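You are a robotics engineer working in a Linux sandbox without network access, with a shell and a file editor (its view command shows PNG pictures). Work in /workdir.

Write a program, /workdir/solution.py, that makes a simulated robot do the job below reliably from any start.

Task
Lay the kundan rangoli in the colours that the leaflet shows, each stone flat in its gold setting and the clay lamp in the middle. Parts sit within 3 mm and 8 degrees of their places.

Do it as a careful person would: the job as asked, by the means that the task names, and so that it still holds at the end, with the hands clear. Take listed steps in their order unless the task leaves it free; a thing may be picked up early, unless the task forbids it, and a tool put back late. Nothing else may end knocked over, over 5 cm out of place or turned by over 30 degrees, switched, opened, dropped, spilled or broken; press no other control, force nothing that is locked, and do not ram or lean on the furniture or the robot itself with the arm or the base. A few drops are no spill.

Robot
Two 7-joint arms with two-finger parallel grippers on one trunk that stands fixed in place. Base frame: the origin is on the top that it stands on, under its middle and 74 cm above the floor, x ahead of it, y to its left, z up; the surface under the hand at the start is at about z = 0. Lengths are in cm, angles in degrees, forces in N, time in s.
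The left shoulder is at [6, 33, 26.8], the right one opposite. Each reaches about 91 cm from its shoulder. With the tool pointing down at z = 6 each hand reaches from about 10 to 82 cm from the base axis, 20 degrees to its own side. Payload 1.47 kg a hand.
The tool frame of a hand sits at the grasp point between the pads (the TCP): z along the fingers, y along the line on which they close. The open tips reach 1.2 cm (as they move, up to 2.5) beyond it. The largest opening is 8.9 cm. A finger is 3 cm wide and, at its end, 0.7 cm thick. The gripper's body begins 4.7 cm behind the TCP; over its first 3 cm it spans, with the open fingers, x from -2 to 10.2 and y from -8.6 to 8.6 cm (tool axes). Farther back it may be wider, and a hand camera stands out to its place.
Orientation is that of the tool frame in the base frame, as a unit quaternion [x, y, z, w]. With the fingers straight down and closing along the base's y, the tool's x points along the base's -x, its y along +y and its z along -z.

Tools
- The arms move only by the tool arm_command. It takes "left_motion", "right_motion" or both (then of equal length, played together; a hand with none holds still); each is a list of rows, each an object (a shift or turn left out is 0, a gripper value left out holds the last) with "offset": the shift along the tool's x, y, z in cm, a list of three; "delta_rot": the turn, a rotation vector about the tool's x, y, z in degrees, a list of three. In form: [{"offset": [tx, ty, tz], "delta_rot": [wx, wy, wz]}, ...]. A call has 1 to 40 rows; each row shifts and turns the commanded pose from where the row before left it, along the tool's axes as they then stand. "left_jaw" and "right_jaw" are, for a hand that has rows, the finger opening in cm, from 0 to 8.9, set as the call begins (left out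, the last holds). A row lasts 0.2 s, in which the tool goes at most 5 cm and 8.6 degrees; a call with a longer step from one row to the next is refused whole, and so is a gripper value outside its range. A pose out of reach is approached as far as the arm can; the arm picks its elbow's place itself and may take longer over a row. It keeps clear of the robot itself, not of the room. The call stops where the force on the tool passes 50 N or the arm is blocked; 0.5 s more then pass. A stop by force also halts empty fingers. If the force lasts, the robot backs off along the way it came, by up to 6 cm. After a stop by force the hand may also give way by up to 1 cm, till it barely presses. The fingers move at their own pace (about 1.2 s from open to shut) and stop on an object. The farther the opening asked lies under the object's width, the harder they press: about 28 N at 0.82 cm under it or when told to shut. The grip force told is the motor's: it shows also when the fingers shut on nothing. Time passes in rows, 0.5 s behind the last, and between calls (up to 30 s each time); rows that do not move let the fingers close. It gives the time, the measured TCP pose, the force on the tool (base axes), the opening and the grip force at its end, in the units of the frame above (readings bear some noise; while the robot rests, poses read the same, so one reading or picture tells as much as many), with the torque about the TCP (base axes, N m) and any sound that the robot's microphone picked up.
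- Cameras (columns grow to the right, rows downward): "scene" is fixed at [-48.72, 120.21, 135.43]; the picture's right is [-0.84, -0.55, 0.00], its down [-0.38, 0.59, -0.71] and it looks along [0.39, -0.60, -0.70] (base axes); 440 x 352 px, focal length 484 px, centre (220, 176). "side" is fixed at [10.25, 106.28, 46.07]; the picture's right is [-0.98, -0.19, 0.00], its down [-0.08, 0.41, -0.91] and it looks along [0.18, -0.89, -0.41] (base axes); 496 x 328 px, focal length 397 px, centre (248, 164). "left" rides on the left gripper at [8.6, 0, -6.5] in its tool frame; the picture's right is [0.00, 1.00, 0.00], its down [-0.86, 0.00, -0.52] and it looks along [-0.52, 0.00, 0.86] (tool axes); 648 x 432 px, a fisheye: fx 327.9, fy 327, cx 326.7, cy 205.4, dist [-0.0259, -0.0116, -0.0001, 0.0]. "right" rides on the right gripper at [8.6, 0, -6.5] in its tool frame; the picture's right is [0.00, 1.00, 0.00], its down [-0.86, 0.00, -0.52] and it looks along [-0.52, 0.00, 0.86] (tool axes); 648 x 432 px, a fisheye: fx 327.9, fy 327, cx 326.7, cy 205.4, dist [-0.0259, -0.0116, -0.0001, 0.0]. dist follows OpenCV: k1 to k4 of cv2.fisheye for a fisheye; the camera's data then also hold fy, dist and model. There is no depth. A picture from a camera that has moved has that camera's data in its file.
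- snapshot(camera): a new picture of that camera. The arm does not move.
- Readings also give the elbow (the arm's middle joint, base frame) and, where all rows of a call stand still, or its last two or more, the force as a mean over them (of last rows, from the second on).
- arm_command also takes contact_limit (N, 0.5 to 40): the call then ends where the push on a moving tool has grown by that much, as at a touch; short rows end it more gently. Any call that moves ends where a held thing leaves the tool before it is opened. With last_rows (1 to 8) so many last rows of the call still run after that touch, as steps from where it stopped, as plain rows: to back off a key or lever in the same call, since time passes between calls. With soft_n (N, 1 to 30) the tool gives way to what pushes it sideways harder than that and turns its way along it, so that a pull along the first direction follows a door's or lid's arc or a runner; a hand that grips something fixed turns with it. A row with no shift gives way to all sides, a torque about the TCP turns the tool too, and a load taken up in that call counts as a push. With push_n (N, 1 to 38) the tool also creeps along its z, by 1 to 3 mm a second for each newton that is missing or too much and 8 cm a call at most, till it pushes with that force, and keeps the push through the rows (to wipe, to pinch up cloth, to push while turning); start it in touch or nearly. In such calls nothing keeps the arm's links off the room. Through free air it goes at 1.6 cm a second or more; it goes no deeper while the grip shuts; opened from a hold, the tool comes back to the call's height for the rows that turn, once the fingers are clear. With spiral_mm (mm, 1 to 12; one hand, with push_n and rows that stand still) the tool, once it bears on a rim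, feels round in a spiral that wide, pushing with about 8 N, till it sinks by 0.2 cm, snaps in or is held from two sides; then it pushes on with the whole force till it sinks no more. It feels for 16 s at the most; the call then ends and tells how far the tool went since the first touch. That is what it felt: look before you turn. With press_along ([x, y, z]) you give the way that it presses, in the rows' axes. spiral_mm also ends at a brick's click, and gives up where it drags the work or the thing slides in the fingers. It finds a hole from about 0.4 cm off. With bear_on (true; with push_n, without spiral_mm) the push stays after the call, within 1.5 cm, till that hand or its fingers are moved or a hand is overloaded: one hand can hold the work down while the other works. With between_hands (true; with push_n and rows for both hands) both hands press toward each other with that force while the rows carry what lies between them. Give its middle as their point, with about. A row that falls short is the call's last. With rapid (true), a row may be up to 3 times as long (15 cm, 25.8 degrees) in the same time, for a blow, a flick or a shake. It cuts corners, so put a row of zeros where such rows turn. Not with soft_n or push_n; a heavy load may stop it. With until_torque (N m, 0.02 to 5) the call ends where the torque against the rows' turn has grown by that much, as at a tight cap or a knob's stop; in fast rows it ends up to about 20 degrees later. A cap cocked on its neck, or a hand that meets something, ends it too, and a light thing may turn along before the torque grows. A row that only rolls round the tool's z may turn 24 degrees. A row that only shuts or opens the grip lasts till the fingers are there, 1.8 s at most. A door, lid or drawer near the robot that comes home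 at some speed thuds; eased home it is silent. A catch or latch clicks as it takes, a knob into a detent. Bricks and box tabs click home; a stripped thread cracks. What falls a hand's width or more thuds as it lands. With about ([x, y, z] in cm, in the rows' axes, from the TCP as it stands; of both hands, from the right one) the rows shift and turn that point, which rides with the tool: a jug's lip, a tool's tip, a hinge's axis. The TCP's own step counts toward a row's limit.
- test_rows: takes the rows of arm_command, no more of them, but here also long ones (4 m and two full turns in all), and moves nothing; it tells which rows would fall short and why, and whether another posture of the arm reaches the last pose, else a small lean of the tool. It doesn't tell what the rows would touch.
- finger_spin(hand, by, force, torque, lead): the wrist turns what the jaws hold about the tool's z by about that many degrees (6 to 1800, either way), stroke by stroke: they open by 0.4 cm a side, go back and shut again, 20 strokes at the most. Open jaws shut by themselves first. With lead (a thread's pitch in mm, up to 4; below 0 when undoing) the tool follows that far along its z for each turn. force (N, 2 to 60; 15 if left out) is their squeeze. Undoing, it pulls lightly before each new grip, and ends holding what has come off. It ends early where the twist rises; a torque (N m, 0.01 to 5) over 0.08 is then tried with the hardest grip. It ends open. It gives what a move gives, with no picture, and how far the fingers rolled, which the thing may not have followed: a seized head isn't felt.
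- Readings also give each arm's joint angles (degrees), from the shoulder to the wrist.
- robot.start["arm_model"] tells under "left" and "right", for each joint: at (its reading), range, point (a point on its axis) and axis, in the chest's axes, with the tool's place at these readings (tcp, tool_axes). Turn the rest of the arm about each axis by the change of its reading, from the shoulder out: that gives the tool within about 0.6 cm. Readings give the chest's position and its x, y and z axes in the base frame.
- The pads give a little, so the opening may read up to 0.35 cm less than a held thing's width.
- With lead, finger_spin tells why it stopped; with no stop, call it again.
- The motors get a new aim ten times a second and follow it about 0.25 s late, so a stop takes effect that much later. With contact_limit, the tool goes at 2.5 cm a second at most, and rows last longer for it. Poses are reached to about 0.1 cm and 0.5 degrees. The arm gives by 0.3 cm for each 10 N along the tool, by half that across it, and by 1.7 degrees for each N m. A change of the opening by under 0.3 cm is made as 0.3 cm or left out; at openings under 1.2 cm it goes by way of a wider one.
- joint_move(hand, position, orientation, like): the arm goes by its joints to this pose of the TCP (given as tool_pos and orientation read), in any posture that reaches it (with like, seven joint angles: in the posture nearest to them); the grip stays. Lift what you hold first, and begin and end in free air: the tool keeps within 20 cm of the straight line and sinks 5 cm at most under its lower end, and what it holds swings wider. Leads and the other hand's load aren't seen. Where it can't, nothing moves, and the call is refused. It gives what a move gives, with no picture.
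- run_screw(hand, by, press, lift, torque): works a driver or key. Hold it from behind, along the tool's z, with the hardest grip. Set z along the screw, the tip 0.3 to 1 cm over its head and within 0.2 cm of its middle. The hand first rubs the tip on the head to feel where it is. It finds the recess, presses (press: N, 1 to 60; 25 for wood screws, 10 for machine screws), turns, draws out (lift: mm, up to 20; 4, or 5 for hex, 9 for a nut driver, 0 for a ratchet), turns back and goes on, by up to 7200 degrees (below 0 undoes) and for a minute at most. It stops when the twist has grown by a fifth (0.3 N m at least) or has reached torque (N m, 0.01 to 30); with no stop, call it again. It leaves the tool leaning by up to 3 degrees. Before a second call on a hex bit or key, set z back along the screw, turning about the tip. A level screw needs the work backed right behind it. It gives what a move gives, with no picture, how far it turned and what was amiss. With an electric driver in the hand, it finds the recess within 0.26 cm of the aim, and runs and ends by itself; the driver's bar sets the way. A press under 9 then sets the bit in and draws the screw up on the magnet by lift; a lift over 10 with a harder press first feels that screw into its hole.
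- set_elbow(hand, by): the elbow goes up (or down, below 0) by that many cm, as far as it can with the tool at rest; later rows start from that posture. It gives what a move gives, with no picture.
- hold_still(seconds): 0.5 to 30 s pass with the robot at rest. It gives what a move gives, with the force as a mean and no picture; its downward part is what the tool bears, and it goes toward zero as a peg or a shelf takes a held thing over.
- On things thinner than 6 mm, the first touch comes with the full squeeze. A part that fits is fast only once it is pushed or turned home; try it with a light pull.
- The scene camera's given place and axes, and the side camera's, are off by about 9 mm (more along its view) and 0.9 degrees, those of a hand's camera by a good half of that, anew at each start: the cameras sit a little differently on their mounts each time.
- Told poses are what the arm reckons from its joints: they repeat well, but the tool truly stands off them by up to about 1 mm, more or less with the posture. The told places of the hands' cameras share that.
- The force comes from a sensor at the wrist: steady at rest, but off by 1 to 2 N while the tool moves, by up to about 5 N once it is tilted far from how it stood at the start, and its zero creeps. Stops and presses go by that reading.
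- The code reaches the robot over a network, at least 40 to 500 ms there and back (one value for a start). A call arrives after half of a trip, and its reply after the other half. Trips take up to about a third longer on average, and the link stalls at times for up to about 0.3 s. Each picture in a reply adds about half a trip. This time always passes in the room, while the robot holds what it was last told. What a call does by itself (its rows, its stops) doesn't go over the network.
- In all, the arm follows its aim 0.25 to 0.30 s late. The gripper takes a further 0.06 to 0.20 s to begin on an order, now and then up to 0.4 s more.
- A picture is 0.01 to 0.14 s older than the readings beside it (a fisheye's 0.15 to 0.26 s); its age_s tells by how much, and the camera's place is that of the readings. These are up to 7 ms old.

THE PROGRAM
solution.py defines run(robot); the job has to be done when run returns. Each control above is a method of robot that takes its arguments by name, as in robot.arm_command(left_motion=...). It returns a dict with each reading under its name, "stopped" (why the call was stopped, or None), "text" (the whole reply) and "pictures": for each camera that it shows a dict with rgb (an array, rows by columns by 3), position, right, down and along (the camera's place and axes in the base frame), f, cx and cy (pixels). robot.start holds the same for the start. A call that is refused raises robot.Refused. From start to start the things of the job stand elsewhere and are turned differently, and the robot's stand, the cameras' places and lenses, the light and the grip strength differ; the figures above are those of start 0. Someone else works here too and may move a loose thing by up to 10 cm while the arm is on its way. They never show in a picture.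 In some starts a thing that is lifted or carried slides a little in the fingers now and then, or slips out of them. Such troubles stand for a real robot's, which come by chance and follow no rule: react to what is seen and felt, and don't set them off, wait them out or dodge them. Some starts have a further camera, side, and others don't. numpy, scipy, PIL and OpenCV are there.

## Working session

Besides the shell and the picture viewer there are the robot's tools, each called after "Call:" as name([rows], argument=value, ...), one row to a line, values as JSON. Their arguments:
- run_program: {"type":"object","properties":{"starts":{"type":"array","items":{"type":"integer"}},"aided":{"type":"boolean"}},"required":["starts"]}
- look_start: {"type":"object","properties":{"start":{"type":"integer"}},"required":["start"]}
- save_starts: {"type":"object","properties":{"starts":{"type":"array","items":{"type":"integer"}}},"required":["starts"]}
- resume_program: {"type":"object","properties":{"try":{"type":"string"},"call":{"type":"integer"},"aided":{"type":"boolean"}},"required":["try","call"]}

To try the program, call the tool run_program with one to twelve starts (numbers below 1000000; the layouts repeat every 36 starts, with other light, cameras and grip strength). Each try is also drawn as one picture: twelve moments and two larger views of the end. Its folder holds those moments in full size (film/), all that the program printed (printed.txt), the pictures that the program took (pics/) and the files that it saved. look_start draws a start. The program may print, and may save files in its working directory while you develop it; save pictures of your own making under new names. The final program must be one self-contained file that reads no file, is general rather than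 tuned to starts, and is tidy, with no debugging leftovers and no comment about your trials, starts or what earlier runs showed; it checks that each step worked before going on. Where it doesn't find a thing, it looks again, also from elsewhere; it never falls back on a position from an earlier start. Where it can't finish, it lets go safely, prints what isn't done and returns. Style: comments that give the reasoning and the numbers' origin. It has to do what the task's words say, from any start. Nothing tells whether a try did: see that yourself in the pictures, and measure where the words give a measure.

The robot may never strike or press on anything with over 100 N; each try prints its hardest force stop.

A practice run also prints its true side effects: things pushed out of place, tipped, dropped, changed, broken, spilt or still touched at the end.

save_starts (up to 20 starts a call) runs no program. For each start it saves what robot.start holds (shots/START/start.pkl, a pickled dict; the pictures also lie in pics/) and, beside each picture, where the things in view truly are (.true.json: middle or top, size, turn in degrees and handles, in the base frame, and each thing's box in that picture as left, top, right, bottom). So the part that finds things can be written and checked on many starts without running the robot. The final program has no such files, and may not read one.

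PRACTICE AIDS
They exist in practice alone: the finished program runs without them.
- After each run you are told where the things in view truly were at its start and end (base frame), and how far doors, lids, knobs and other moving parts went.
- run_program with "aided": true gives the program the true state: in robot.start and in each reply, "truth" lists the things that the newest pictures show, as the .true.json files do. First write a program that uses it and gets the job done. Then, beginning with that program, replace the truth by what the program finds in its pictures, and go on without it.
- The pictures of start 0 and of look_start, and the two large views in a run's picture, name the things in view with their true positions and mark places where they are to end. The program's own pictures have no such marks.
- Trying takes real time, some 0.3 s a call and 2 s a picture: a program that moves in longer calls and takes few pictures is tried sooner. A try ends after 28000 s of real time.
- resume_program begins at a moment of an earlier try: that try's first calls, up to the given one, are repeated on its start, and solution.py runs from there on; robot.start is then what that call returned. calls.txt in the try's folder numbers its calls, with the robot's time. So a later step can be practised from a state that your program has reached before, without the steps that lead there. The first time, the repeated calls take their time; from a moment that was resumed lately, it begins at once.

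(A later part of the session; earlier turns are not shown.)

```bash
cd /workdir && ls && wc -l src/* dev/* && cat build.sh && cat src/p1_kin* src/p2_room*
```

```text
build.sh
dev
pics
runs
shots
solution.py
src
start0
tmp
tools_view.py
   188 src/p1_kin.py
   240 src/p2_room.py
    94 src/p3_view.py
   274 src/p4_parts.py
   196 src/p5_plate.py
   174 src/p6_arms.py
   163 src/p7_grasp.py
   494 src/p8_job.py
    12 dev/c1.py
    23 dev/c2.py
    11 dev/c3.py
    54 dev/calib.py
    40 dev/cam.py
     5 dev/caps.py
    39 dev/dv.py
     6 dev/h1.py
    18 dev/h2.py
    17 dev/h3.py
    20 dev/h4.py
   101 dev/hooks.py
     8 dev/j1.py
    25 dev/j2.py
    12 dev/kin.py
  1823 dev/lib.py
     8 dev/m1.py
    41 dev/m10.py
    10 dev/m11.py
    48 dev/m2.py
    10 dev/m3.py
    20 dev/m4.py
    21 dev/m5.py
    12 dev/m6.py
    18 dev/m7.py
    28 dev/m8.py
    24 dev/m9.py
    33 dev/ov.py
     6 dev/ov2.py
    46 dev/probe2.py
    33 dev/probe_common.py
    12 dev/s1.py
    57 dev/s2.py
    10 dev/s3.py
    20 dev/s4.py
    12 dev/s5.py
    17 dev/t1.py
  4523 total
#!/bin/bash
cd /workdir; cat src/p*.py > dev/lib.py
[ "$1" = sol ] && cp dev/lib.py solution.py
[ "$1" = dbg ] && cat dev/lib.py dev/hooks.py > solution.py
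true
import time
from collections import namedtuple
from functools import cache, cached_property
from itertools import product

import cv2
import numpy as np
from scipy.spatial import ConvexHull
from scipy.spatial.transform import Rotation

HANDS = ("left", "right")
UP = np.array([0.0, 0.0, 1.0])


def other_than(hand):
    return HANDS[1 - HANDS.index(hand)]


def unit(v):
    v = np.asarray(v, float)
    return v / np.linalg.norm(v, axis=-1, keepdims=True)


def turn(axis, degrees):
    """Rotation matrices about the x, y or z axis; degrees may be an array."""
    a = np.radians(np.asarray(degrees, float))
    i = "xyz".index(axis)
    j, k = (i + 1) % 3, (i + 2) % 3
    R = np.zeros(a.shape + (3, 3))
    R[..., i, i] = 1
    R[..., j, j] = R[..., k, k] = np.cos(a)
    R[..., k, j] = np.sin(a)
    R[..., j, k] = -np.sin(a)
    return R


def frame(R=np.eye(3), p=(0, 0, 0)):
    """4 x 4 poses from rotations and places; either may be a stack."""
    R, p = np.asarray(R, float), np.asarray(p, float)
    T = np.zeros(np.broadcast_shapes(R.shape[:-2], p.shape[:-1]) + (4, 4))
    T[..., :3, :3], T[..., :3, 3], T[..., 3, 3] = R, p, 1
    return T


def inverse(T):
    R = np.swapaxes(T[..., :3, :3], -1, -2)
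    return frame(R, -(R @ T[..., :3, 3:])[..., 0])


def carry(T, points):
    """Points (n, 3) given in the frames T, in the frame that T is given in."""
    return points @ np.swapaxes(T[..., :3, :3], -1, -2) + T[..., None, :3, 3]


def shifted(T, by):
    T = np.array(T)
    T[..., :3, 3] += by
    return T


def twist(x):
    """Pose from a shift (cm) and a rotation vector (degrees)."""
    return frame(Rotation.from_rotvec(x[3:6], degrees=True).as_matrix(), x[:3])


def angle_of(R):
    return np.degrees(np.arccos(np.clip((np.trace(R[..., :3, :3], axis1=-2, axis2=-1) - 1) / 2, -1, 1)))


def tilt_of(T):
    return np.degrees(np.arccos(np.clip(T[..., 2, 2], -1, 1)))


def wrap(degrees, period=360.0):
    return (degrees + period / 2) % period - period / 2


def pointing_down(p, yaw=0.0, pitch=0.0):
    """Tool pose with the fingers down. At yaw 0 the camera is on the robot's side; a positive
    pitch lowers the camera and turns its view toward the vertical."""
    return frame(turn("z", yaw) @ np.diag([-1.0, 1, -1]) @ turn("y", pitch), p)


# ---------------------------------------------------------------------------------------------
# Kinematics. The figures are arm_model's, turned back to all joints at zero (arm straight up),
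# from the right shoulder. The left arm is the right one's mirror image at equal readings.
# ---------------------------------------------------------------------------------------------
SHOULDER = np.array([6.0, -33.0, 26.8])
ELBOW = np.array([5.25, 0, 29.3])
WRIST = np.array([-2.5, 0, 63.55])
FLANGE = np.array([-10.1, 0, 73.25])
TOOL_AT_ZERO = frame(np.diag([-1.0, -1, 1]), [-10.1, 0, 88.23])
PIVOTS = [np.zeros(3)] * 3 + [ELBOW, WRIST, WRIST, FLANGE]
Q_MIN = np.array([-175.0, -116, -175, -3, -175, -95, -175])
Q_MAX = np.array([175.0, 118, 175, 181, 175, 178, 175])
MIRROR = np.diag([1.0, -1, 1, 1])


def mirrored(hand, T):
    return MIRROR @ T @ MIRROR if hand == "left" else T


def joint_frame(j, degrees):
    R = turn("zy"[j % 2], degrees)
    return frame(R, PIVOTS[j] - R @ PIVOTS[j])


def link_frames(q):
    """Frames of the right arm's column, its seven links and its tool, for readings (..., 7)."""
    q = np.asarray(q, float)
    frames = [frame(p=np.broadcast_to(SHOULDER, q.shape[:-1] + (3,)))]
    for j in range(7):
        frames.append(frames[-1] @ joint_frame(j, q[..., j]))
    return frames + [frames[-1] @ TOOL_AT_ZERO]


def tool_pose(hand, q):
    return mirrored(hand, link_frames(q)[-1])


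def postures(hand, poses, step=10.0):
    """Joint angles that reach the tool poses (n, 4, 4), and the index of the pose of each.

    The last joint is stepped through its range. That fixes the wrist; its distance from the
    shoulder fixes the elbow, and the arm's swivel follows from joints 5 and 6 being square."""
    q7 = np.arange(-170.0, 170.1, step)
    link6 = (mirrored(hand, poses) @ inverse(TOOL_AT_ZERO))[:, None] @ joint_frame(6, -q7)
    index = np.repeat(np.arange(len(poses)), len(q7))
    q7, link6 = np.tile(q7, len(poses)), link6.reshape(-1, 4, 4)
    reach = link6[:, :3, :3] @ WRIST + link6[:, :3, 3] - SHOULDER
    upper, fore = np.linalg.norm(ELBOW), np.linalg.norm(WRIST - ELBOW)
    bend = ((reach ** 2).sum(1) - upper ** 2 - fore ** 2) / (2 * upper * fore)
    straight = np.arctan2(ELBOW[0], ELBOW[2]) - np.arctan2(*(WRIST - ELBOW)[::2])
    q4 = np.degrees(np.arccos(np.clip(bend, -1, 1)) + straight)
    R4 = turn("y", q4)
    line, line0 = unit(reach), unit(ELBOW + R4 @ (WRIST - ELBOW))
    square0 = np.cross([0, 1.0, 0], line0)
    axis6 = link6[:, :3, 1]
    along = (axis6 * line).sum(1)
    across = np.sqrt(np.maximum(1 - along ** 2, 1e-9))
    e1 = (axis6 - along[:, None] * line) / across[:, None]
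    cos = -along * (R4[:, :, 2] * line0).sum(1) / (across * (R4[:, :, 2] * square0).sum(1))
    exists = (np.abs(bend) < 1) & (np.abs(cos) < 1)
    sin = np.sqrt(np.maximum(1 - cos ** 2, 0))
    found = []
    for swivel in (1, -1):
        square = cos[:, None] * e1 + swivel * sin[:, None] * np.cross(line, e1)
        R3 = (np.stack([line, square, np.cross(line, square)], 2)
              @ np.stack([line0, square0, np.cross(line0, square0)], 1))
        R56 = np.swapaxes(R3 @ R4, 1, 2) @ link6[:, :3, :3]
        q5 = np.degrees(np.arctan2(-R56[:, 0, 1], R56[:, 1, 1]))
        q6 = np.degrees(np.arctan2(-R56[:, 2, 0], R56[:, 2, 2]))
        for s in (1, -1):
            q1 = np.degrees(np.arctan2(s * R3[:, 1, 2], s * R3[:, 0, 2]))
            q3 = np.degrees(np.arctan2(s * R3[:, 2, 1], -s * R3[:, 2, 0]))
            found.append(np.stack([q1, s * tilt_of(R3), q3, q4, q5, q6, q7], 1))
    q = np.concatenate(found)
    keep = np.tile(exists, 4) & (joint_slack(q) > 0)
    return q[keep], np.tile(index, 4)[keep]


def joint_slack(q):
    return np.minimum(q - Q_MIN, Q_MAX - q).min(-1)


def follow(hand, q, poses):
    """Where the joints (n, 7) go when the tool moves on to poses close by with the least joint
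    motion, as it does under arm_command. Also returns how far (cm) each pose is missed."""
    goal, q = mirrored(hand, poses), np.array(q, float)
    lever = 20.0  # cm of miss that one radian of turn counts for
    for _ in range(7):
        frames = link_frames(q)
        tool = frames[-1]
        spin = Rotation.from_matrix(goal[..., :3, :3] @ np.swapaxes(tool[..., :3, :3], -1, -2))
        miss = np.concatenate([goal[..., :3, 3] - tool[..., :3, 3], lever * spin.as_rotvec()], -1)
        size = np.linalg.norm(miss, axis=-1)
        if size.max() < 0.02:
            break
        columns = []
        for j in range(7):
            axis = frames[j][..., :3, 2 - j % 2]
            arm = tool[..., :3, 3] - carry(frames[j], PIVOTS[j][None])[..., 0, :]
            columns.append(np.concatenate([np.cross(axis, arm), lever * axis], -1))
        J = np.stack(columns, -1)
        Jt = np.swapaxes(J, -1, -2)
        miss *= np.minimum(1, 4 / np.maximum(size, 1e-9))[..., None]
        q += np.degrees(Jt @ np.linalg.solve(J @ Jt + 0.3 * np.eye(6), miss[..., None]))[..., 0]
    return q, size


# ---------------------------------------------------------------------------------------------
# Shapes of the robot and the room, as balls and distance functions. The robot keeps clear only
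# of itself, and the wall on the right is within reach of the elbow.
# ---------------------------------------------------------------------------------------------
def balls(capsules, spacing=0.8):
    """Rows (x, y, z, radius) along capsules (end, end, radius), spaced by a share of the radius."""
    rows = []
    for a, b, r in capsules:
        n = int(np.ceil(np.linalg.norm(np.subtract(b, a)) / (spacing * r))) + 1
        rows += [(*p, r) for p in np.linspace(a, b, n)]
    return np.array(rows)


# Outlines of the links as the cameras show them, in the frame of the arm straight up.
LINK_BALLS = [balls(c) for c in (
    [((0, 0, -24), (0, 0, -12), 4.7), ((-7, -1.5, -24), (-7, 1.5, -24), 2.0)],
    [((0, 0, -8.5), (0, 0, 0), 4.7), ((0, 3.5, 0), (0, 6, 0), 4.8)],
    [((0, 8.5, 0), (0, 8.5, 12), 4.8), ((0, 5, 12), (0, 0, 12), 4.8), ((0, 0, 15), (0, 0, 18), 4.5)],
    [((1.5, 0, 21), (5.25, 0, 29.3), 4.5), ((5.25, -3, 29.3), (5.25, -6, 29.3), 4.4)],
    [((5.25, -8, 29.3), (-2.5, -8, 39), 4.3), ((-2.5, -4, 39), (-2.5, 0, 39.5), 4.4),
     ((-2.5, 0, 43), (-2.5, 0, 46), 4.1)],
    [((-2.5, 0, 49), (-2.5, 0, 51), 4.0), ((-2.5, -3, 54), (-2.5, -6.5, 63.55), 3.7)],
    [((-2.5, -3.5, 63.55), (-2.5, 2, 63.55), 4.0), ((-6, 0, 63.55), (-6, 0, 63.55), 4.0),
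     ((-10.1, 0, 62), (-10.1, 0, 71), 4.1)],
)]
LINK_OF_BALL = np.concatenate([[k] * len(b) for k, b in enumerate(LINK_BALLS)])
LINK_RADII = np.concatenate([b[:, 3] for b in LINK_BALLS])
# The camera mast between the arms: foot, bracket, pole.
MAST_BALLS = balls([((0, 0, 0), (0, 0, 5), 4.5), ((6, 0, 10), (-8, 0, 10), 3.0),
                    ((0, 0, 12), (-17, 0, 80), 2.5), ((-12, 0, 92), (0, 0, 100), 7.0)])
WIDEST = 8.9
FINGER_WIDTH = 3.0


def tip_reach(opening):
    """How far the finger tips stand beyond the TCP: they swing on 5.5 cm links."""
    return 2.5 - 5.5 + np.sqrt(5.5 ** 2 - (opening / 2 - 0.9) ** 2)


def body_balls(opening):
    """The gripper behind its fingers, in the tool frame: wrist, housing, camera and knuckles."""
    parts = [((0, 0, -10), (0, 0, -15), 4.2), ((0, -4, -16), (0, 4, -16), 1.8),
             ((-4.2, 0, -9), (-4.2, 0, -12), 1.8), ((0, -3.5, -7), (0, 3.5, -7), 2.3),
             ((9.3, 0, -7.8), (9.3, 0, -7.8), 2.3), ((8, 0, -9), (3.7, 0, -12), 1.1)]
    for s in (1, -1):
        knuckle = (0, s * (4.8 + opening / 3), -3.45 - 0.35 * opening)
        parts += [((0, s * (opening / 2 + 1.3), tip_reach(opening) - 5.2), knuckle, 1.3),
                  (knuckle, (0, s * 4.5, -9), 1.3)]
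    return balls(parts, 1.0)


def finger_points(opening):
    """Points on the last 3 cm of both fingers, which thicken from 0.7 cm at their ends."""
    across = np.linspace(-FINGER_WIDTH / 2, FINGER_WIDTH / 2, 7)
    return np.array([(x, s * (opening / 2 + out), tip_reach(opening) - up) for x in across for s in (1, -1)
                     for out, up in ((0, 0), (0.7, 0), (0, 1), (0.85, 1), (1.0, 2), (1.15, 3))])


def hand_balls(opening):
    y, z = opening / 2, tip_reach(opening)
    fingers = [((x, s * (y + 0.4), z - 0.6), (x, s * (y + 0.7), z - 4), 0.9) for x in (-0.9, 0.9) for s in (1, -1)]
    return np.vstack([body_balls(opening), balls(fingers, 1.3)])


def arm_points(hand, q):
    """Centres of the link balls, and the tool's pose, in the base frame."""
    frames = link_frames(q)
    points = np.concatenate([carry(T, b[:, :3]) for T, b in zip(frames, LINK_BALLS)], -2)
    return points * ([1, -1, 1] if hand == "left" else 1), mirrored(hand, frames[-1])


def gaps(points, radii, others, other_radii):
    """Smallest gap from each ball (..., n) to the other balls (..., m)."""
    square = ((points ** 2).sum(-1)[..., None] + (others ** 2).sum(-1)[..., None, :]
              - 2 * points @ np.swapaxes(others, -1, -2))
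    return (np.sqrt(np.maximum(square, 0)) - other_radii).min(-1) - radii


def outside(excess):
    """Distance to a box or wedge, from the distances to its faces (last axis)."""
    return np.linalg.norm(np.maximum(excess, 0), axis=-1) + np.minimum(excess.max(-1), 0)


def to_cylinder(P, centre, radius, top):
    return outside(np.stack([np.linalg.norm(P[..., :2] - centre, axis=-1) - radius, P[..., 2] - top], -1))


# Measured by touch and with the calibrated hand cameras.
LEAFLET_SLOPE = np.radians(60.0)
LEAFLET_SIZE = (42.0, 29.7)  # A3
MAT_TOP = 0.9
PLATE_TOP, PLATE_RADIUS = 1.86, 14.5
RIM_HEIGHT = 0.4  # of the gold settings


class Room:
    """The plate and what stands round it, all square to the robot's base. The offsets from the
    plate only tell where to look: each is measured before the work begins."""

    def __init__(self, plate):
        self.plate = plate
        x, y = plate[:2, 3]
        self.right_wall, self.front_wall = y - 69.0, x + 38.5
        self.leaflet_foot = np.array([x + 18.4, y])  # the middle of the sheet's lower edge
        self.mat = [x - 15.5, x + 16.5, y - 41.0, y + 41.0]  # x from, x to, y from, y to

    def to_walls(self, P):
        return np.minimum(P[..., 1] - self.right_wall, self.front_wall - P[..., 0])

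    def to_leaflet(self, P):
        """The sheet and the prop behind it, taken as one wedge up to the wall."""
        x, y, z = P[..., 0] - self.leaflet_foot[0], P[..., 1] - self.leaflet_foot[1], P[..., 2]
        face = np.maximum(z * np.cos(LEAFLET_SLOPE) - x * np.sin(LEAFLET_SLOPE),
                          z - LEAFLET_SIZE[1] * np.sin(LEAFLET_SLOPE) - 0.5)
        return outside(np.stack([face, np.abs(y) - LEAFLET_SIZE[0] / 2], -1))

    def to_mat(self, P):
        x0, x1, y0, y1 = self.mat
        return outside(np.stack([np.abs(P[..., 0] - (x0 + x1) / 2) - (x1 - x0) / 2,
                                 np.abs(P[..., 1] - (y0 + y1) / 2) - (y1 - y0) / 2,
                                 P[..., 2] - MAT_TOP], -1))

    def to_ground(self, P, rims=RIM_HEIGHT):
        """Distance to whatever a part can lie on: table, mat, plate and the arms' flanges."""
        return np.minimum.reduce([
            P[..., 2], self.to_mat(P), to_cylinder(P, self.plate[:2, 3], PLATE_RADIUS, PLATE_TOP + rims),
            to_cylinder(np.abs(P), np.abs(SHOULDER[:2]), 6.3, 1.2)])

    def level_at(self, place):
        """Height of the ground under a point."""
        if np.linalg.norm(place[:2] - self.plate[:2, 3]) < PLATE_RADIUS:
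            return PLATE_TOP
        return MAT_TOP if self.to_mat(place * [1, 1, 0]) < 0 else 0.0

    def in_sight(self, eyes, target):
        """Whether neither the leaflet nor the mast nor an arm's column hides the target."""
        P = np.linspace(eyes, np.broadcast_to(target, eyes.shape), 24, axis=-2)
        clear = np.minimum.reduce([self.to_leaflet(P), gaps(P, 0, MAST_BALLS[:, :3], MAST_BALLS[:, 3]),
                                   to_cylinder(np.abs(P), np.abs(SHOULDER[:2]), 4.7, 30)])
        return clear.min(-1) > np.minimum(2.0, clear[..., -1] - 0.3)


OVER_PARTS = 6.5  # 1.8 cm over the highest thing, the lamp's wick on the plate


class Space:
    """Clearance of one arm while the other stands still. Each figure has its safety margin taken
    off, so that anything over 0 is free. load: a ball round what the hand holds, or None."""

    def __init__(self, room, hand, other_q, opening, load=None):
        self.room, self.hand = room, hand
        self.gripper = hand_balls(opening) if load is None else np.vstack([hand_balls(opening), load])
        points, tool = arm_points(other_than(hand), other_q)
        wide = hand_balls(WIDEST)
        self.others = np.vstack([points, carry(tool, wide[:, :3])])
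        self.other_radii = np.concatenate([LINK_RADII, wide[:, 3]])

    def headroom(self, tools):
        """How far the whole hand is over whatever lies on the table."""
        return (carry(tools, self.gripper[:, :3])[..., 2] - self.gripper[:, 3]).min(-1) - OVER_PARTS

    def of_hand(self, tools):
        P, r = carry(tools, self.gripper[:, :3]), self.gripper[:, 3]
        return np.minimum.reduce([
            self.room.to_walls(P) - r - 2.0, self.room.to_leaflet(P) - r - 0.7,
            gaps(P, r, MAST_BALLS[:, :3], MAST_BALLS[:, 3]) - 0.7,
            gaps(P, r, self.others, self.other_radii) - 1.5]).min(-1)

    def of_arm(self, q):
        points, tools = arm_points(self.hand, q)

        def links(first, last):
            pick = (LINK_OF_BALL >= first) & (LINK_OF_BALL <= last)
            return points[..., pick, :], LINK_RADII[pick]
        P, r = links(1, 6)
        distances = [self.room.to_walls(P) - r - 3.0, self.room.to_leaflet(P) - r - 2.0,
                     P[..., 2] - r - OVER_PARTS, gaps(P, r, MAST_BALLS[:, :3], MAST_BALLS[:, 3]) - 2.0,
                     gaps(P, r, self.others, self.other_radii) - 3.0,
                     gaps(*links(5, 6), *links(0, 2)) - 0.5, gaps(*links(4, 4), *links(0, 1)) - 0.5,
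                     gaps(carry(tools, self.gripper[:, :3]), self.gripper[:, 3], *links(0, 4)) - 0.7]
        return np.minimum(np.concatenate(distances, -1).min(-1), self.of_hand(tools))

    def passable(self, a, b, floor):
        q = np.linspace(a, b, int((np.abs(b - a) * JOINT_LEVERS).sum() / 170) + 3)  # steps of 3 cm
        return self.headroom(tool_pose(self.hand, q)).min() >= 0 and self.of_arm(q).min() >= floor

    def route(self, start, goal, rng):
        """Postures to go through, straight, or over a raised middle, or by two trees grown together."""
        # An end that is itself inside a margin may be left or reached at that clearance.
        floor = min(0.0, self.of_arm(np.array([start, goal])).min() - 0.2)
        if self.passable(start, goal, floor):
            return [goal]
        for lift in (2, 5, 10, 18):
            middle = (start + goal) / 2
            ends = tool_pose(self.hand, np.array([start, goal]))
            over = tool_pose(self.hand, middle)
            over[2, 3] = ends[:, 2, 3].mean() + lift
            middle = follow(self.hand, middle, over)[0]
            if joint_slack(middle) > 5 and self.passable(start, middle, floor) and self.passable(middle, goal, floor):
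                return [middle, goal]
        trees = [[[start]], [[goal]]]
        for attempt in range(600):
            grown, other = trees[attempt % 2], trees[1 - attempt % 2]
            spread = 8 + attempt / 5
            aim = start + rng.random() * (goal - start) + rng.normal(0, spread, 7)
            branch = min(grown, key=lambda path: effort(path[-1], aim))
            step = branch[-1] + (aim - branch[-1]) * min(1, 60 / effort(branch[-1], aim))
            step = np.clip(step, Q_MIN + 8, Q_MAX - 8)
            if not self.passable(branch[-1], step, floor):
                continue
            grown.append(branch + [step])
            meeting = min(other, key=lambda path: effort(path[-1], step))
            if self.passable(step, meeting[-1], floor):
                path = grown[-1] + meeting[::-1]
                return self.shortened(path if attempt % 2 == 0 else path[::-1], floor)
        return None

    def shortened(self, path, floor):
        kept, i = [], 0
        while i < len(path) - 1:
            i = next(j for j in range(len(path) - 1, i, -1)
                     if j == i + 1 or self.passable(path[i], path[j], floor))
            kept.append(path[i])
        return kept


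# How far (cm) each joint is from the farthest thing that it swings, roughly.
JOINT_LEVERS = np.array([60.0, 60, 50, 50, 28, 28, 10])


def effort(a, b):
    return np.sqrt((((b - a) * JOINT_LEVERS / 60) ** 2).sum(-1))


def awkwardness(q):
    """Cost of a posture: best with the elbow up and bent, the wrist straight and no joint near its end."""
    return (25 * (1 - np.cos(np.radians(q[..., 1]))) + np.abs(q[..., 2]) / 8 + np.abs(q[..., 4]) / 8
            + np.maximum(55 - q[..., 3], 0) / 2 + 2 * np.maximum(15 - joint_slack(q), 0))
```

```bash
cd /workdir && cat src/p3_view* src/p4_parts*
```

```text
# ---------------------------------------------------------------------------------------------
# Pictures. Only the hand cameras are used: they come close, and they can be calibrated.
# ---------------------------------------------------------------------------------------------
class Lens:
    """How a hand camera differs from what is told of it."""

    def __init__(self):
        self.fix = np.zeros(10)  # mount shift (cm) and turn (degrees); focal share, cx, cy, k1
        self.grey = np.ones(3)   # the mat's colour, which is taken as neutral


class View:
    def __init__(self, picture, lens):
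        self.picture, self.lens = picture, lens
        axes = np.array([picture["right"], picture["down"], picture["along"]]).T
        self.told = frame(Rotation.from_matrix(axes).as_matrix(), picture["position"])
        self.size = np.array(picture["rgb"].shape[1::-1])
        self.correct(lens.fix)

    def correct(self, fix, nudge=np.eye(4)):
        self.pose = self.told @ twist(fix) @ nudge
        self.eye = self.pose[:3, 3]
        self.focal = np.array([self.picture["f"], self.picture["fy"]]) * (1 + fix[6])
        self.centre = np.array([self.picture["cx"], self.picture["cy"]]) + fix[7:9]
        self.bend = [*self.picture["dist"][:0:-1], self.picture["dist"][0] + fix[9], 1]

    @cached_property
    def colours(self):
        return (self.picture["rgb"] / self.lens.grey).astype(np.float32)

    def project(self, P):
        q = (P - self.eye) @ self.pose[:3, :3]
        r = np.hypot(q[..., 0], q[..., 1]) + 1e-12
        angle = np.minimum(np.arctan2(r, q[..., 2]), 1.4)
        return q[..., :2] * (angle * np.polyval(self.bend, angle ** 2) / r)[..., None] * self.focal + self.centre

    def rays(self, pixels):
        xy = (pixels - self.centre) / self.focal
        r = angle = np.linalg.norm(xy, axis=-1, keepdims=True) + 1e-12
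        for _ in range(8):
            angle = r / np.polyval(self.bend, angle ** 2)
        return np.concatenate([np.sin(angle) * xy / r, np.cos(angle)], -1) @ self.pose[:3, :3].T

    def on_level(self, pixels, z):
        """Where the rays meet the height z; those that miss it end far away."""
        rays = self.rays(pixels)
        return self.eye + rays * ((z - self.eye[2]) / np.minimum(rays[..., 2:], -1e-3))

    def holds(self, pixels, margin=4):
        """The fisheye's circle of 320 px cuts off the picture's corners."""
        return ((pixels > margin).all(-1) & (pixels < self.size - 1 - margin).all(-1)
                & (np.linalg.norm(pixels - self.centre, axis=-1) < 320 - margin))

    def sample(self, pixels):
        """Colours at a grid (rows, columns, 2) of pixel positions."""
        return cv2.remap(self.colours, pixels.astype(np.float32), None, cv2.INTER_LINEAR)


# Hue range (degrees) of each part once the mat is made grey, and about half of its saturation.
# The wooden top has a hue of 33 and a saturation under 0.23.
TINTS = {"pink": (-62, -19, 0.22), "red": (-19, 7, 0.33), "orange": (7, 33, 0.42),
         "yellow": (42, 64, 0.42), "green": (105, 185, 0.24), "blue": (205, 255, 0.30),
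         "clay": (2, 33, 0.36), "wax": (38, 66, 0.20)}


def hue_and_saturation(colours):
    # The 6 grey levels added keep the grain of dark places from passing for colour.
    hsv = cv2.cvtColor(colours + np.float32(6), cv2.COLOR_RGB2HSV)
    return (hsv[..., 0] + 90) % 360 - 90, hsv[..., 1]


def likeness(colours, tint):
    """From 0 to 1, how well each pixel has the tint; 0.5 is the border."""
    hue, saturation = hue_and_saturation(colours)
    low, high, least = TINTS[tint]
    within = 0.5 + np.minimum(hue - low, high - hue) / 8
    return np.clip(np.minimum(within, 0.5 + 1.4 * (saturation / least - 1)), 0, 1)


def solve(residuals, x, rounds=5, soft=None):
    """Gauss-Newton. residuals(x) gives (measurements, priors), both in standard deviations; with
    soft, measurements count less and less beyond that many."""
    x = np.array(x, float)
    for _ in range(rounds):
        measured, priors = residuals(x)
        r = np.concatenate([measured, priors])
        J = np.stack([(np.concatenate(residuals(x + d)) - r) / 1e-4 for d in 1e-4 * np.eye(len(x))], 1)
        weight = np.ones(len(r))
        if soft:
            weight[:len(measured)] = 1 / (1 + (measured / soft) ** 2)
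        x -= np.linalg.solve(J.T * weight @ J + 1e-6 * np.eye(len(x)), J.T * weight @ r)
    return x


# ---------------------------------------------------------------------------------------------
# The parts, and their poses from their outlines. A part's frame has its origin in the middle of
# its underside, x along its length and z up.
# ---------------------------------------------------------------------------------------------
class Shape:
    def __init__(self, name, outline, tiers, period, flats, face):
        """tiers: (height, scale of the outline); period: the turn that maps it onto itself;
        flats: directions of the normals of its pairs of parallel walls; face: the patch that such
        a pair has in common, as its middle's x, half its length, and its lower and upper z."""
        self.name, self.period, self.flats, self.face = name, period, flats, face
        self.corners = np.array([(s * x, s * y, z) for z, s in tiers for x, y in outline])
        self.middle = np.array([0, 0, tiers[-1][0] / 2])
        self.radius = np.linalg.norm(outline, axis=1).max() * max(s for _, s in tiers)
        self.width = np.ptp(self.corners @ turn("z", flats[0])[:, 0])
        hull = ConvexHull(self.corners)
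        self.planes = np.unique(hull.equations.round(3), axis=0)
        # Points all over it, to tell how near it comes to an edge such as the mat's.
        shares = np.array([(i, j, 3 - i - j) for i in range(4) for j in range(4 - i)]) / 3
        skin = (shares @ self.corners[hull.simplices]).reshape(-1, 3)
        self.skin = skin[np.unique((skin / 0.3).round(), axis=0, return_index=True)[1]]


def regular(n, radius):
    return radius * turn("z", np.arange(n) * 360 / n)[:, :2, 0]


# Sizes as measured with the calibrated hand cameras: upright walls under a crown of two steps.
STONE = ((0, 0.88), (0.14, 1), (1.5, 1), (1.8, 0.78), (2.0, 0.48))
DROP_SIDE = [(1.53, 1.06), (0.06, 1.65), (-1.35, 1.65), (-2.45, 0.95)]
DROP = Shape("drop", [(2.75, 0), *DROP_SIDE, (-2.75, 0), *[(x, -y) for x, y in DROP_SIDE[::-1]]],
             STONE, 360, [90], (-0.64, 0.7, 0.14, 1.5))
DIAMOND = Shape("diamond", [(2.3, 0), (0, 1.5), (-2.3, 0), (0, -1.5)],
                STONE, 180, [56.9, 123.1], (0, 0.8, 0.14, 1.5))
OCTAGON = Shape("octagon", regular(8, 1.35), STONE, 45, 22.5 + 45 * np.arange(4), (0, 0.5, 0.14, 1.5))
LAMP = Shape("lamp", regular(36, 1.0), ((0, 2.08), (1.6, 2.57), (2.3, 2.6)),
             10, 20.0 * np.arange(9), (0, 0.5, 1.2, 2.3))
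SHAPE_OF = {"clay": LAMP, "red": DROP, "green": DROP, "orange": DIAMOND, "blue": DIAMOND,
            "pink": OCTAGON, "yellow": OCTAGON}


def centre_of(shape, pose):
    return pose[..., :3, :3] @ shape.middle + pose[..., :3, 3]


def moved(shape, pose, x):
    """The pose after a shift and a turn about the part's middle, both along the base's axes."""
    about = frame(p=centre_of(shape, pose))
    return about @ twist(x) @ inverse(about) @ pose


def facing(direction):
    """Two unit vectors square to a direction, as rows."""
    a = unit(np.cross(direction, np.eye(3)[np.argmin(np.abs(direction))]))
    return np.array([a, np.cross(unit(direction), a)])


def blob_planes(view, tint, near):
    """Normals of 32 planes through the camera that touch the coloured patch nearest to a point."""
    half, n = SHAPE_OF[tint].radius + 3, 161
    axes, steps = facing(near - view.eye), np.linspace(-half, half, n)
    P = near + steps[None, :, None] * axes[0] + steps[:, None, None] * axes[1]
    pixels = view.project(P)
    colours = cv2.GaussianBlur(view.sample(pixels), (0, 0), 1)
    mask = likeness(colours, tint) > 0.5
    if tint == "clay":
        mask |= likeness(colours, "wax") > 0.5
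    mask = cv2.morphologyEx(mask.astype(np.uint8), cv2.MORPH_OPEN, np.ones((3, 3)))
    count, labels = cv2.connectedComponents(mask)
    nearness = np.exp(-((P - near) ** 2).sum(-1) / 6) * (2 * half / n) ** 2
    areas = np.bincount(labels.ravel(), nearness.ravel())[1:]
    if count < 2 or areas.max() < 0.5:
        return None
    patch = labels == 1 + areas.argmax()
    if not view.holds(pixels[patch]).all():
        return None
    outward = regular(32, 1.0) @ axes
    touching = P[patch][(P[patch] @ outward.T).argmax(0)]
    return unit(np.cross(np.cross(touching - view.eye, outward), touching - view.eye))


@cache
def attitudes(shape):
    """All the ways that a part can lie, about 12 degrees apart."""
    found = []
    for tilt in range(0, 181, 12):
        for toward in np.linspace(0, 360, 1 + int(30 * np.sin(np.radians(tilt))), endpoint=False):
            lean = turn("z", toward) @ turn("y", tilt) @ turn("z", -toward)
            found.append(lean @ turn("z", np.arange(0, shape.period, 11.25)))
    return np.concatenate(found)


def rough_poses(views, tint, near, count=4):
    """Unlike poses that fit the patches in two or more views, the best first. With the attitude
    given, each touching plane is linear in the part's place, so all attitudes can be tried."""
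    shape = SHAPE_OF[tint]
    seen = [(view.eye, blob_planes(view, tint, near)) for view in views]
    seen = [(eye, planes) for eye, planes in seen if planes is not None]
    if len(seen) < 2:
        return []
    normals = np.vstack([planes for _, planes in seen])
    offsets = np.concatenate([planes @ eye for eye, planes in seen])
    R = attitudes(shape)
    wanted = offsets - ((normals @ R).astype(np.float32) @ shape.corners.T.astype(np.float32)).max(-1)
    places = wanted @ np.linalg.pinv(normals).T
    misfit = np.abs(places @ normals.T - wanted).mean(1)
    poses = []
    for i in np.argsort(misfit)[:400]:
        pose = frame(R[i], places[i])
        if len(poses) < count and all(turn_between(shape, pose, other) > 30 for other in poses):
            poses.append(pose)
    return poses


def turn_between(shape, a, b):
    """The least turn from one pose to another, given the part's symmetry."""
    return angle_of(a[:3, :3].T @ b[:3, :3] @ turn("z", np.arange(0, 360, shape.period))).min()


def outline_of(view, shape, pose):
    """Points on the part's outline (in its frame), their pixels and the outward normals there."""
    rays = carry(pose, shape.corners) - view.eye
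    sight = unit(rays.mean(0))
    flat = rays @ facing(sight).T / (rays @ sight)[:, None]
    ring = cv2.convexHull(flat.astype(np.float32), returnPoints=False).ravel()
    points, along = [], []
    for i, j in zip(ring, np.roll(ring, -1)):
        a, b = shape.corners[i], shape.corners[j]
        if shape is LAMP and abs(a[2] - b[2]) > 1:
            continue  # the lamp's waist lies inside its hull
        n = int(np.linalg.norm(flat[i] - flat[j]) * view.focal[0] / 3 + 0.5)  # one per 3 px
        points += [a + (b - a) * (k + 0.5) / n for k in range(n)]
        along += [unit(b - a)] * n
    points, along = np.reshape(points, (-1, 3)), np.reshape(along, (-1, 3))
    pixels = view.project(carry(pose, points))
    normals = unit(view.project(carry(pose, points + 0.01 * along)) - pixels)[:, ::-1] * [1, -1]
    normals *= np.sign(((pixels - view.project(centre_of(shape, pose))) * normals).sum(1))[:, None]
    inside = view.holds(pixels, 8)
    return points[inside], pixels[inside], normals[inside]


def edge_offsets(view, tint, pixels, normals, reach):
    """How far out (px) along each normal the part ends, and from 0 to 1 how clearly."""
    t = np.arange(-reach - 4, reach + 4.1, 0.5)
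    sideways = normals[:, None, ::-1] * [1, -1]
    line = pixels[:, None] + t[:, None] * normals[:, None]
    colours = sum(view.sample(line + k * sideways) for k in (-1, 0, 1)) / 3
    rows, middle = np.arange(len(pixels)), np.arange(8, len(t) - 8)
    nearness = 1 - 0.3 * (t[middle] / reach) ** 2

    def both_sides(values, n):
        total = np.cumsum(values, 1)
        return (total[:, middle - 1] - total[:, middle - 1 - n]) / n, (total[:, middle + n] - total[:, middle]) / n
    within, beyond = both_sides(likeness(colours, tint), 6)
    best = ((within - beyond) * nearness).argmax(1)
    # Colours mix linearly across a blurred edge. Measured square to the ground's own colour, the
    # mix is blind to shadows, and its integral is the edge's place to a fraction of a pixel.
    window = colours[rows[:, None], middle[best][:, None] + np.arange(-8, 9)]
    inner, ground = window[:, 2:5].mean(1), unit(window[:, 13:].mean(1) + 8)
    contrast = inner - (inner * ground).sum(1, keepdims=True) * ground
    share = (window[:, 4:13] * contrast[:, None]).sum(-1) / ((contrast ** 2).sum(1, keepdims=True) + 1e-6)
    offsets = t[middle[best]] - 2.25 + 0.5 * np.clip(share, 0, 1).sum(1)
    clear = np.clip(2.5 * (within - beyond)[rows, best] - 0.6, 0, 1) * np.clip(np.linalg.norm(contrast, axis=1) / 12, 0, 1)
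    # The stones are glossy: seen at a slant, a wall mirrors the ground and has no tint left.
    # There any step in colour will do that has nothing of the tint beyond it.
    jump = np.linalg.norm(np.subtract(*both_sides(np.sqrt(colours + 10), 3)), axis=-1)
    peak = jump >= cv2.dilate(jump, np.ones((1, 5)))
    peak[:, [0, -1]] = False
    plain = peak * np.clip(jump / 0.5 - 0.3, 0, 1) * np.clip(2 - 2.5 * beyond, 0, 1)
    best = (plain * nearness).argmax(1)
    untinted = 0.6 * plain[rows, best] > clear
    return np.where(untinted, t[middle[best]], offsets), np.where(untinted, 0.6 * plain[rows, best], clear)


def fit_outline(views, tint, pose, prior=None, reaches=(7, 4, 2.5)):
    """Refines a pose on the part's edges in the views; prior(pose) may add residuals. Returns the
    pose and the share of the outline that has an edge within a pixel."""
    shape = SHAPE_OF[tint]
    # The arm stands up to 1 mm off its told pose, so each of several views may shift by itself.
    slack = [0.05 * view.focal[0] / np.linalg.norm(pose[:3, 3] - view.eye) * (len(views) > 1) for view in views]
    shifts = np.zeros((len(views), 2))
    for reach in reaches:
        edges, clear = [], []
        for k, view in enumerate(views):
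            points, pixels, normals = outline_of(view, shape, pose)
            if len(points):
                pixels = pixels + slack[k] * shifts[k]
                offsets, clearness = edge_offsets(view, tint, pixels, normals, reach)
                edges.append((k, points, normals, (pixels * normals).sum(1) + offsets))
                clear.append(clearness)
        if not edges:
            return pose, 0.0
        clear = np.concatenate(clear)

        def misses(T, by):
            return np.concatenate([((views[k].project(carry(T, points)) + slack[k] * by[k]) * normals).sum(1) - found
                                   for k, points, normals, found in edges])

        def residuals(x):
            T = moved(shape, pose, x)
            steady = x[:6] / [2, 2, 2, 20, 20, 20]  # holds what the views leave open
            return misses(T, x[6:].reshape(-1, 2)) * clear, np.concatenate([steady, x[6:], prior(T) if prior else []])
        x = solve(residuals, np.concatenate([np.zeros(6), shifts.ravel()]), 3, soft=reach / 4)
        pose, shifts = moved(shape, pose, x), x[6:].reshape(-1, 2)
    return pose, float(np.mean((clear > 0.2) * np.exp(-misses(pose, shifts) ** 2)))


def resting(room, shape, flat):
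    """The prior of a part that touches the ground, and with flat lies level on it. On the plate
    it may also lie on top of the rims."""
    def prior(T):
        P = carry(T, shape.corners if flat else shape.skin)
        gap = max(room.to_ground(P).min(), 0) + min(room.to_ground(P, rims=0).min(), 0)
        return [gap / 0.08, *(T[:2, 2] / 0.005 if flat else [])]
    return prior


def lying_pose(views, tint, near, room):
    """Pose of a part that lies near a point, whether it lies level, and the fit's score."""
    shape = SHAPE_OF[tint]
    rough = rough_poses(views, tint, near)
    if not rough:
        return None, False, 0.0
    # From above, the crown hardly shows in the outline, but a stone on its crown stands 4 mm
    # higher than an upright one. So each guess is scored by its gap to the ground, too.
    tries = [(pose, False) for pose in rough]
    for pose in rough:
        if tilt_of(pose) < 40:
            yaw = np.degrees(np.arctan2(pose[1, 0] - pose[0, 1], pose[0, 0] + pose[1, 1]))
            level = frame(turn("z", yaw), centre_of(shape, pose) - shape.middle)
            tries.append((level, True))
    found = []
    for pose, flat in tries:
        prior = resting(room, shape, flat)
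        pose, score = fit_outline(views, tint, pose, prior)
        score *= np.exp(-(prior(pose)[0] / 3) ** 2)
        # It can lean only on something, and a lean too small to tell is taken for none.
        levels = {room.level_at(p) for p in centre_of(shape, pose) + np.pad(regular(12, shape.radius), ((0, 0), (0, 1)))}
        doubtful = not flat and tilt_of(pose) < (8 if levels != {MAT_TOP} and levels != {0} else 25)
        found.append((score + 0.04 * flat - 0.25 * doubtful, pose, flat, score))
    return max(found, key=lambda entry: entry[0])[1:]


def sightings(view, room):
    """(tint, place, range) of the parts that a view shows on the table."""
    pixels = np.stack(np.meshgrid(*[np.arange(n, dtype=float) for n in view.size]), -1)
    ranges = cv2.resize(np.linalg.norm(view.on_level(pixels[::4, ::4], 2.0) - view.eye, axis=-1), view.size)
    usable = view.holds(pixels, 2) & (ranges < min(56, 2.2 * (view.eye[2] - 2)))
    colours = cv2.GaussianBlur(view.colours, (0, 0), 0.8)
    found = []
    for tint, shape in SHAPE_OF.items():
        mask = likeness(colours, tint) > 0.5
        if tint == "clay":
            mask |= likeness(colours, "wax") > 0.5
        # Highlights are holes in a patch; rims, dots and the plate's red edge are too thin for a part.
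        mask = (mask & usable).astype(np.uint8)
        outlines = cv2.findContours(mask, cv2.RETR_CCOMP, cv2.CHAIN_APPROX_SIMPLE)[0]
        for outline in outlines:
            x, y = outline[0, 0]
            if cv2.contourArea(outline) * (ranges[y, x] / view.focal[0]) ** 2 < 1.5:
                cv2.drawContours(mask, [outline], -1, 1, -1)
        depth = cv2.distanceTransform(np.pad(mask, 1), cv2.DIST_L2, 5)[1:-1, 1:-1] * ranges / view.focal[0]
        core = depth > (1.85 if shape is LAMP else 0.7)
        count, _, _, middles = cv2.connectedComponentsWithStats(core.astype(np.uint8))
        for pixel in middles[1:count]:
            place = view.on_level(pixel, room.level_at(view.on_level(pixel, 1.5)) + shape.middle[2])
            sight = np.linspace(view.eye, place, 60)
            distance = np.linalg.norm(place - view.eye)
            whole = view.holds(pixel, shape.radius * view.focal[0] / distance)
            of_lamp = any(t == "clay" and np.linalg.norm(p - place) < 3.3 for t, p, _ in found)
            if whole and room.to_leaflet(sight).min() > 0.6 and room.to_walls(place) > 0 and not of_lamp:
                found.append((tint, place, distance))
    return found
```

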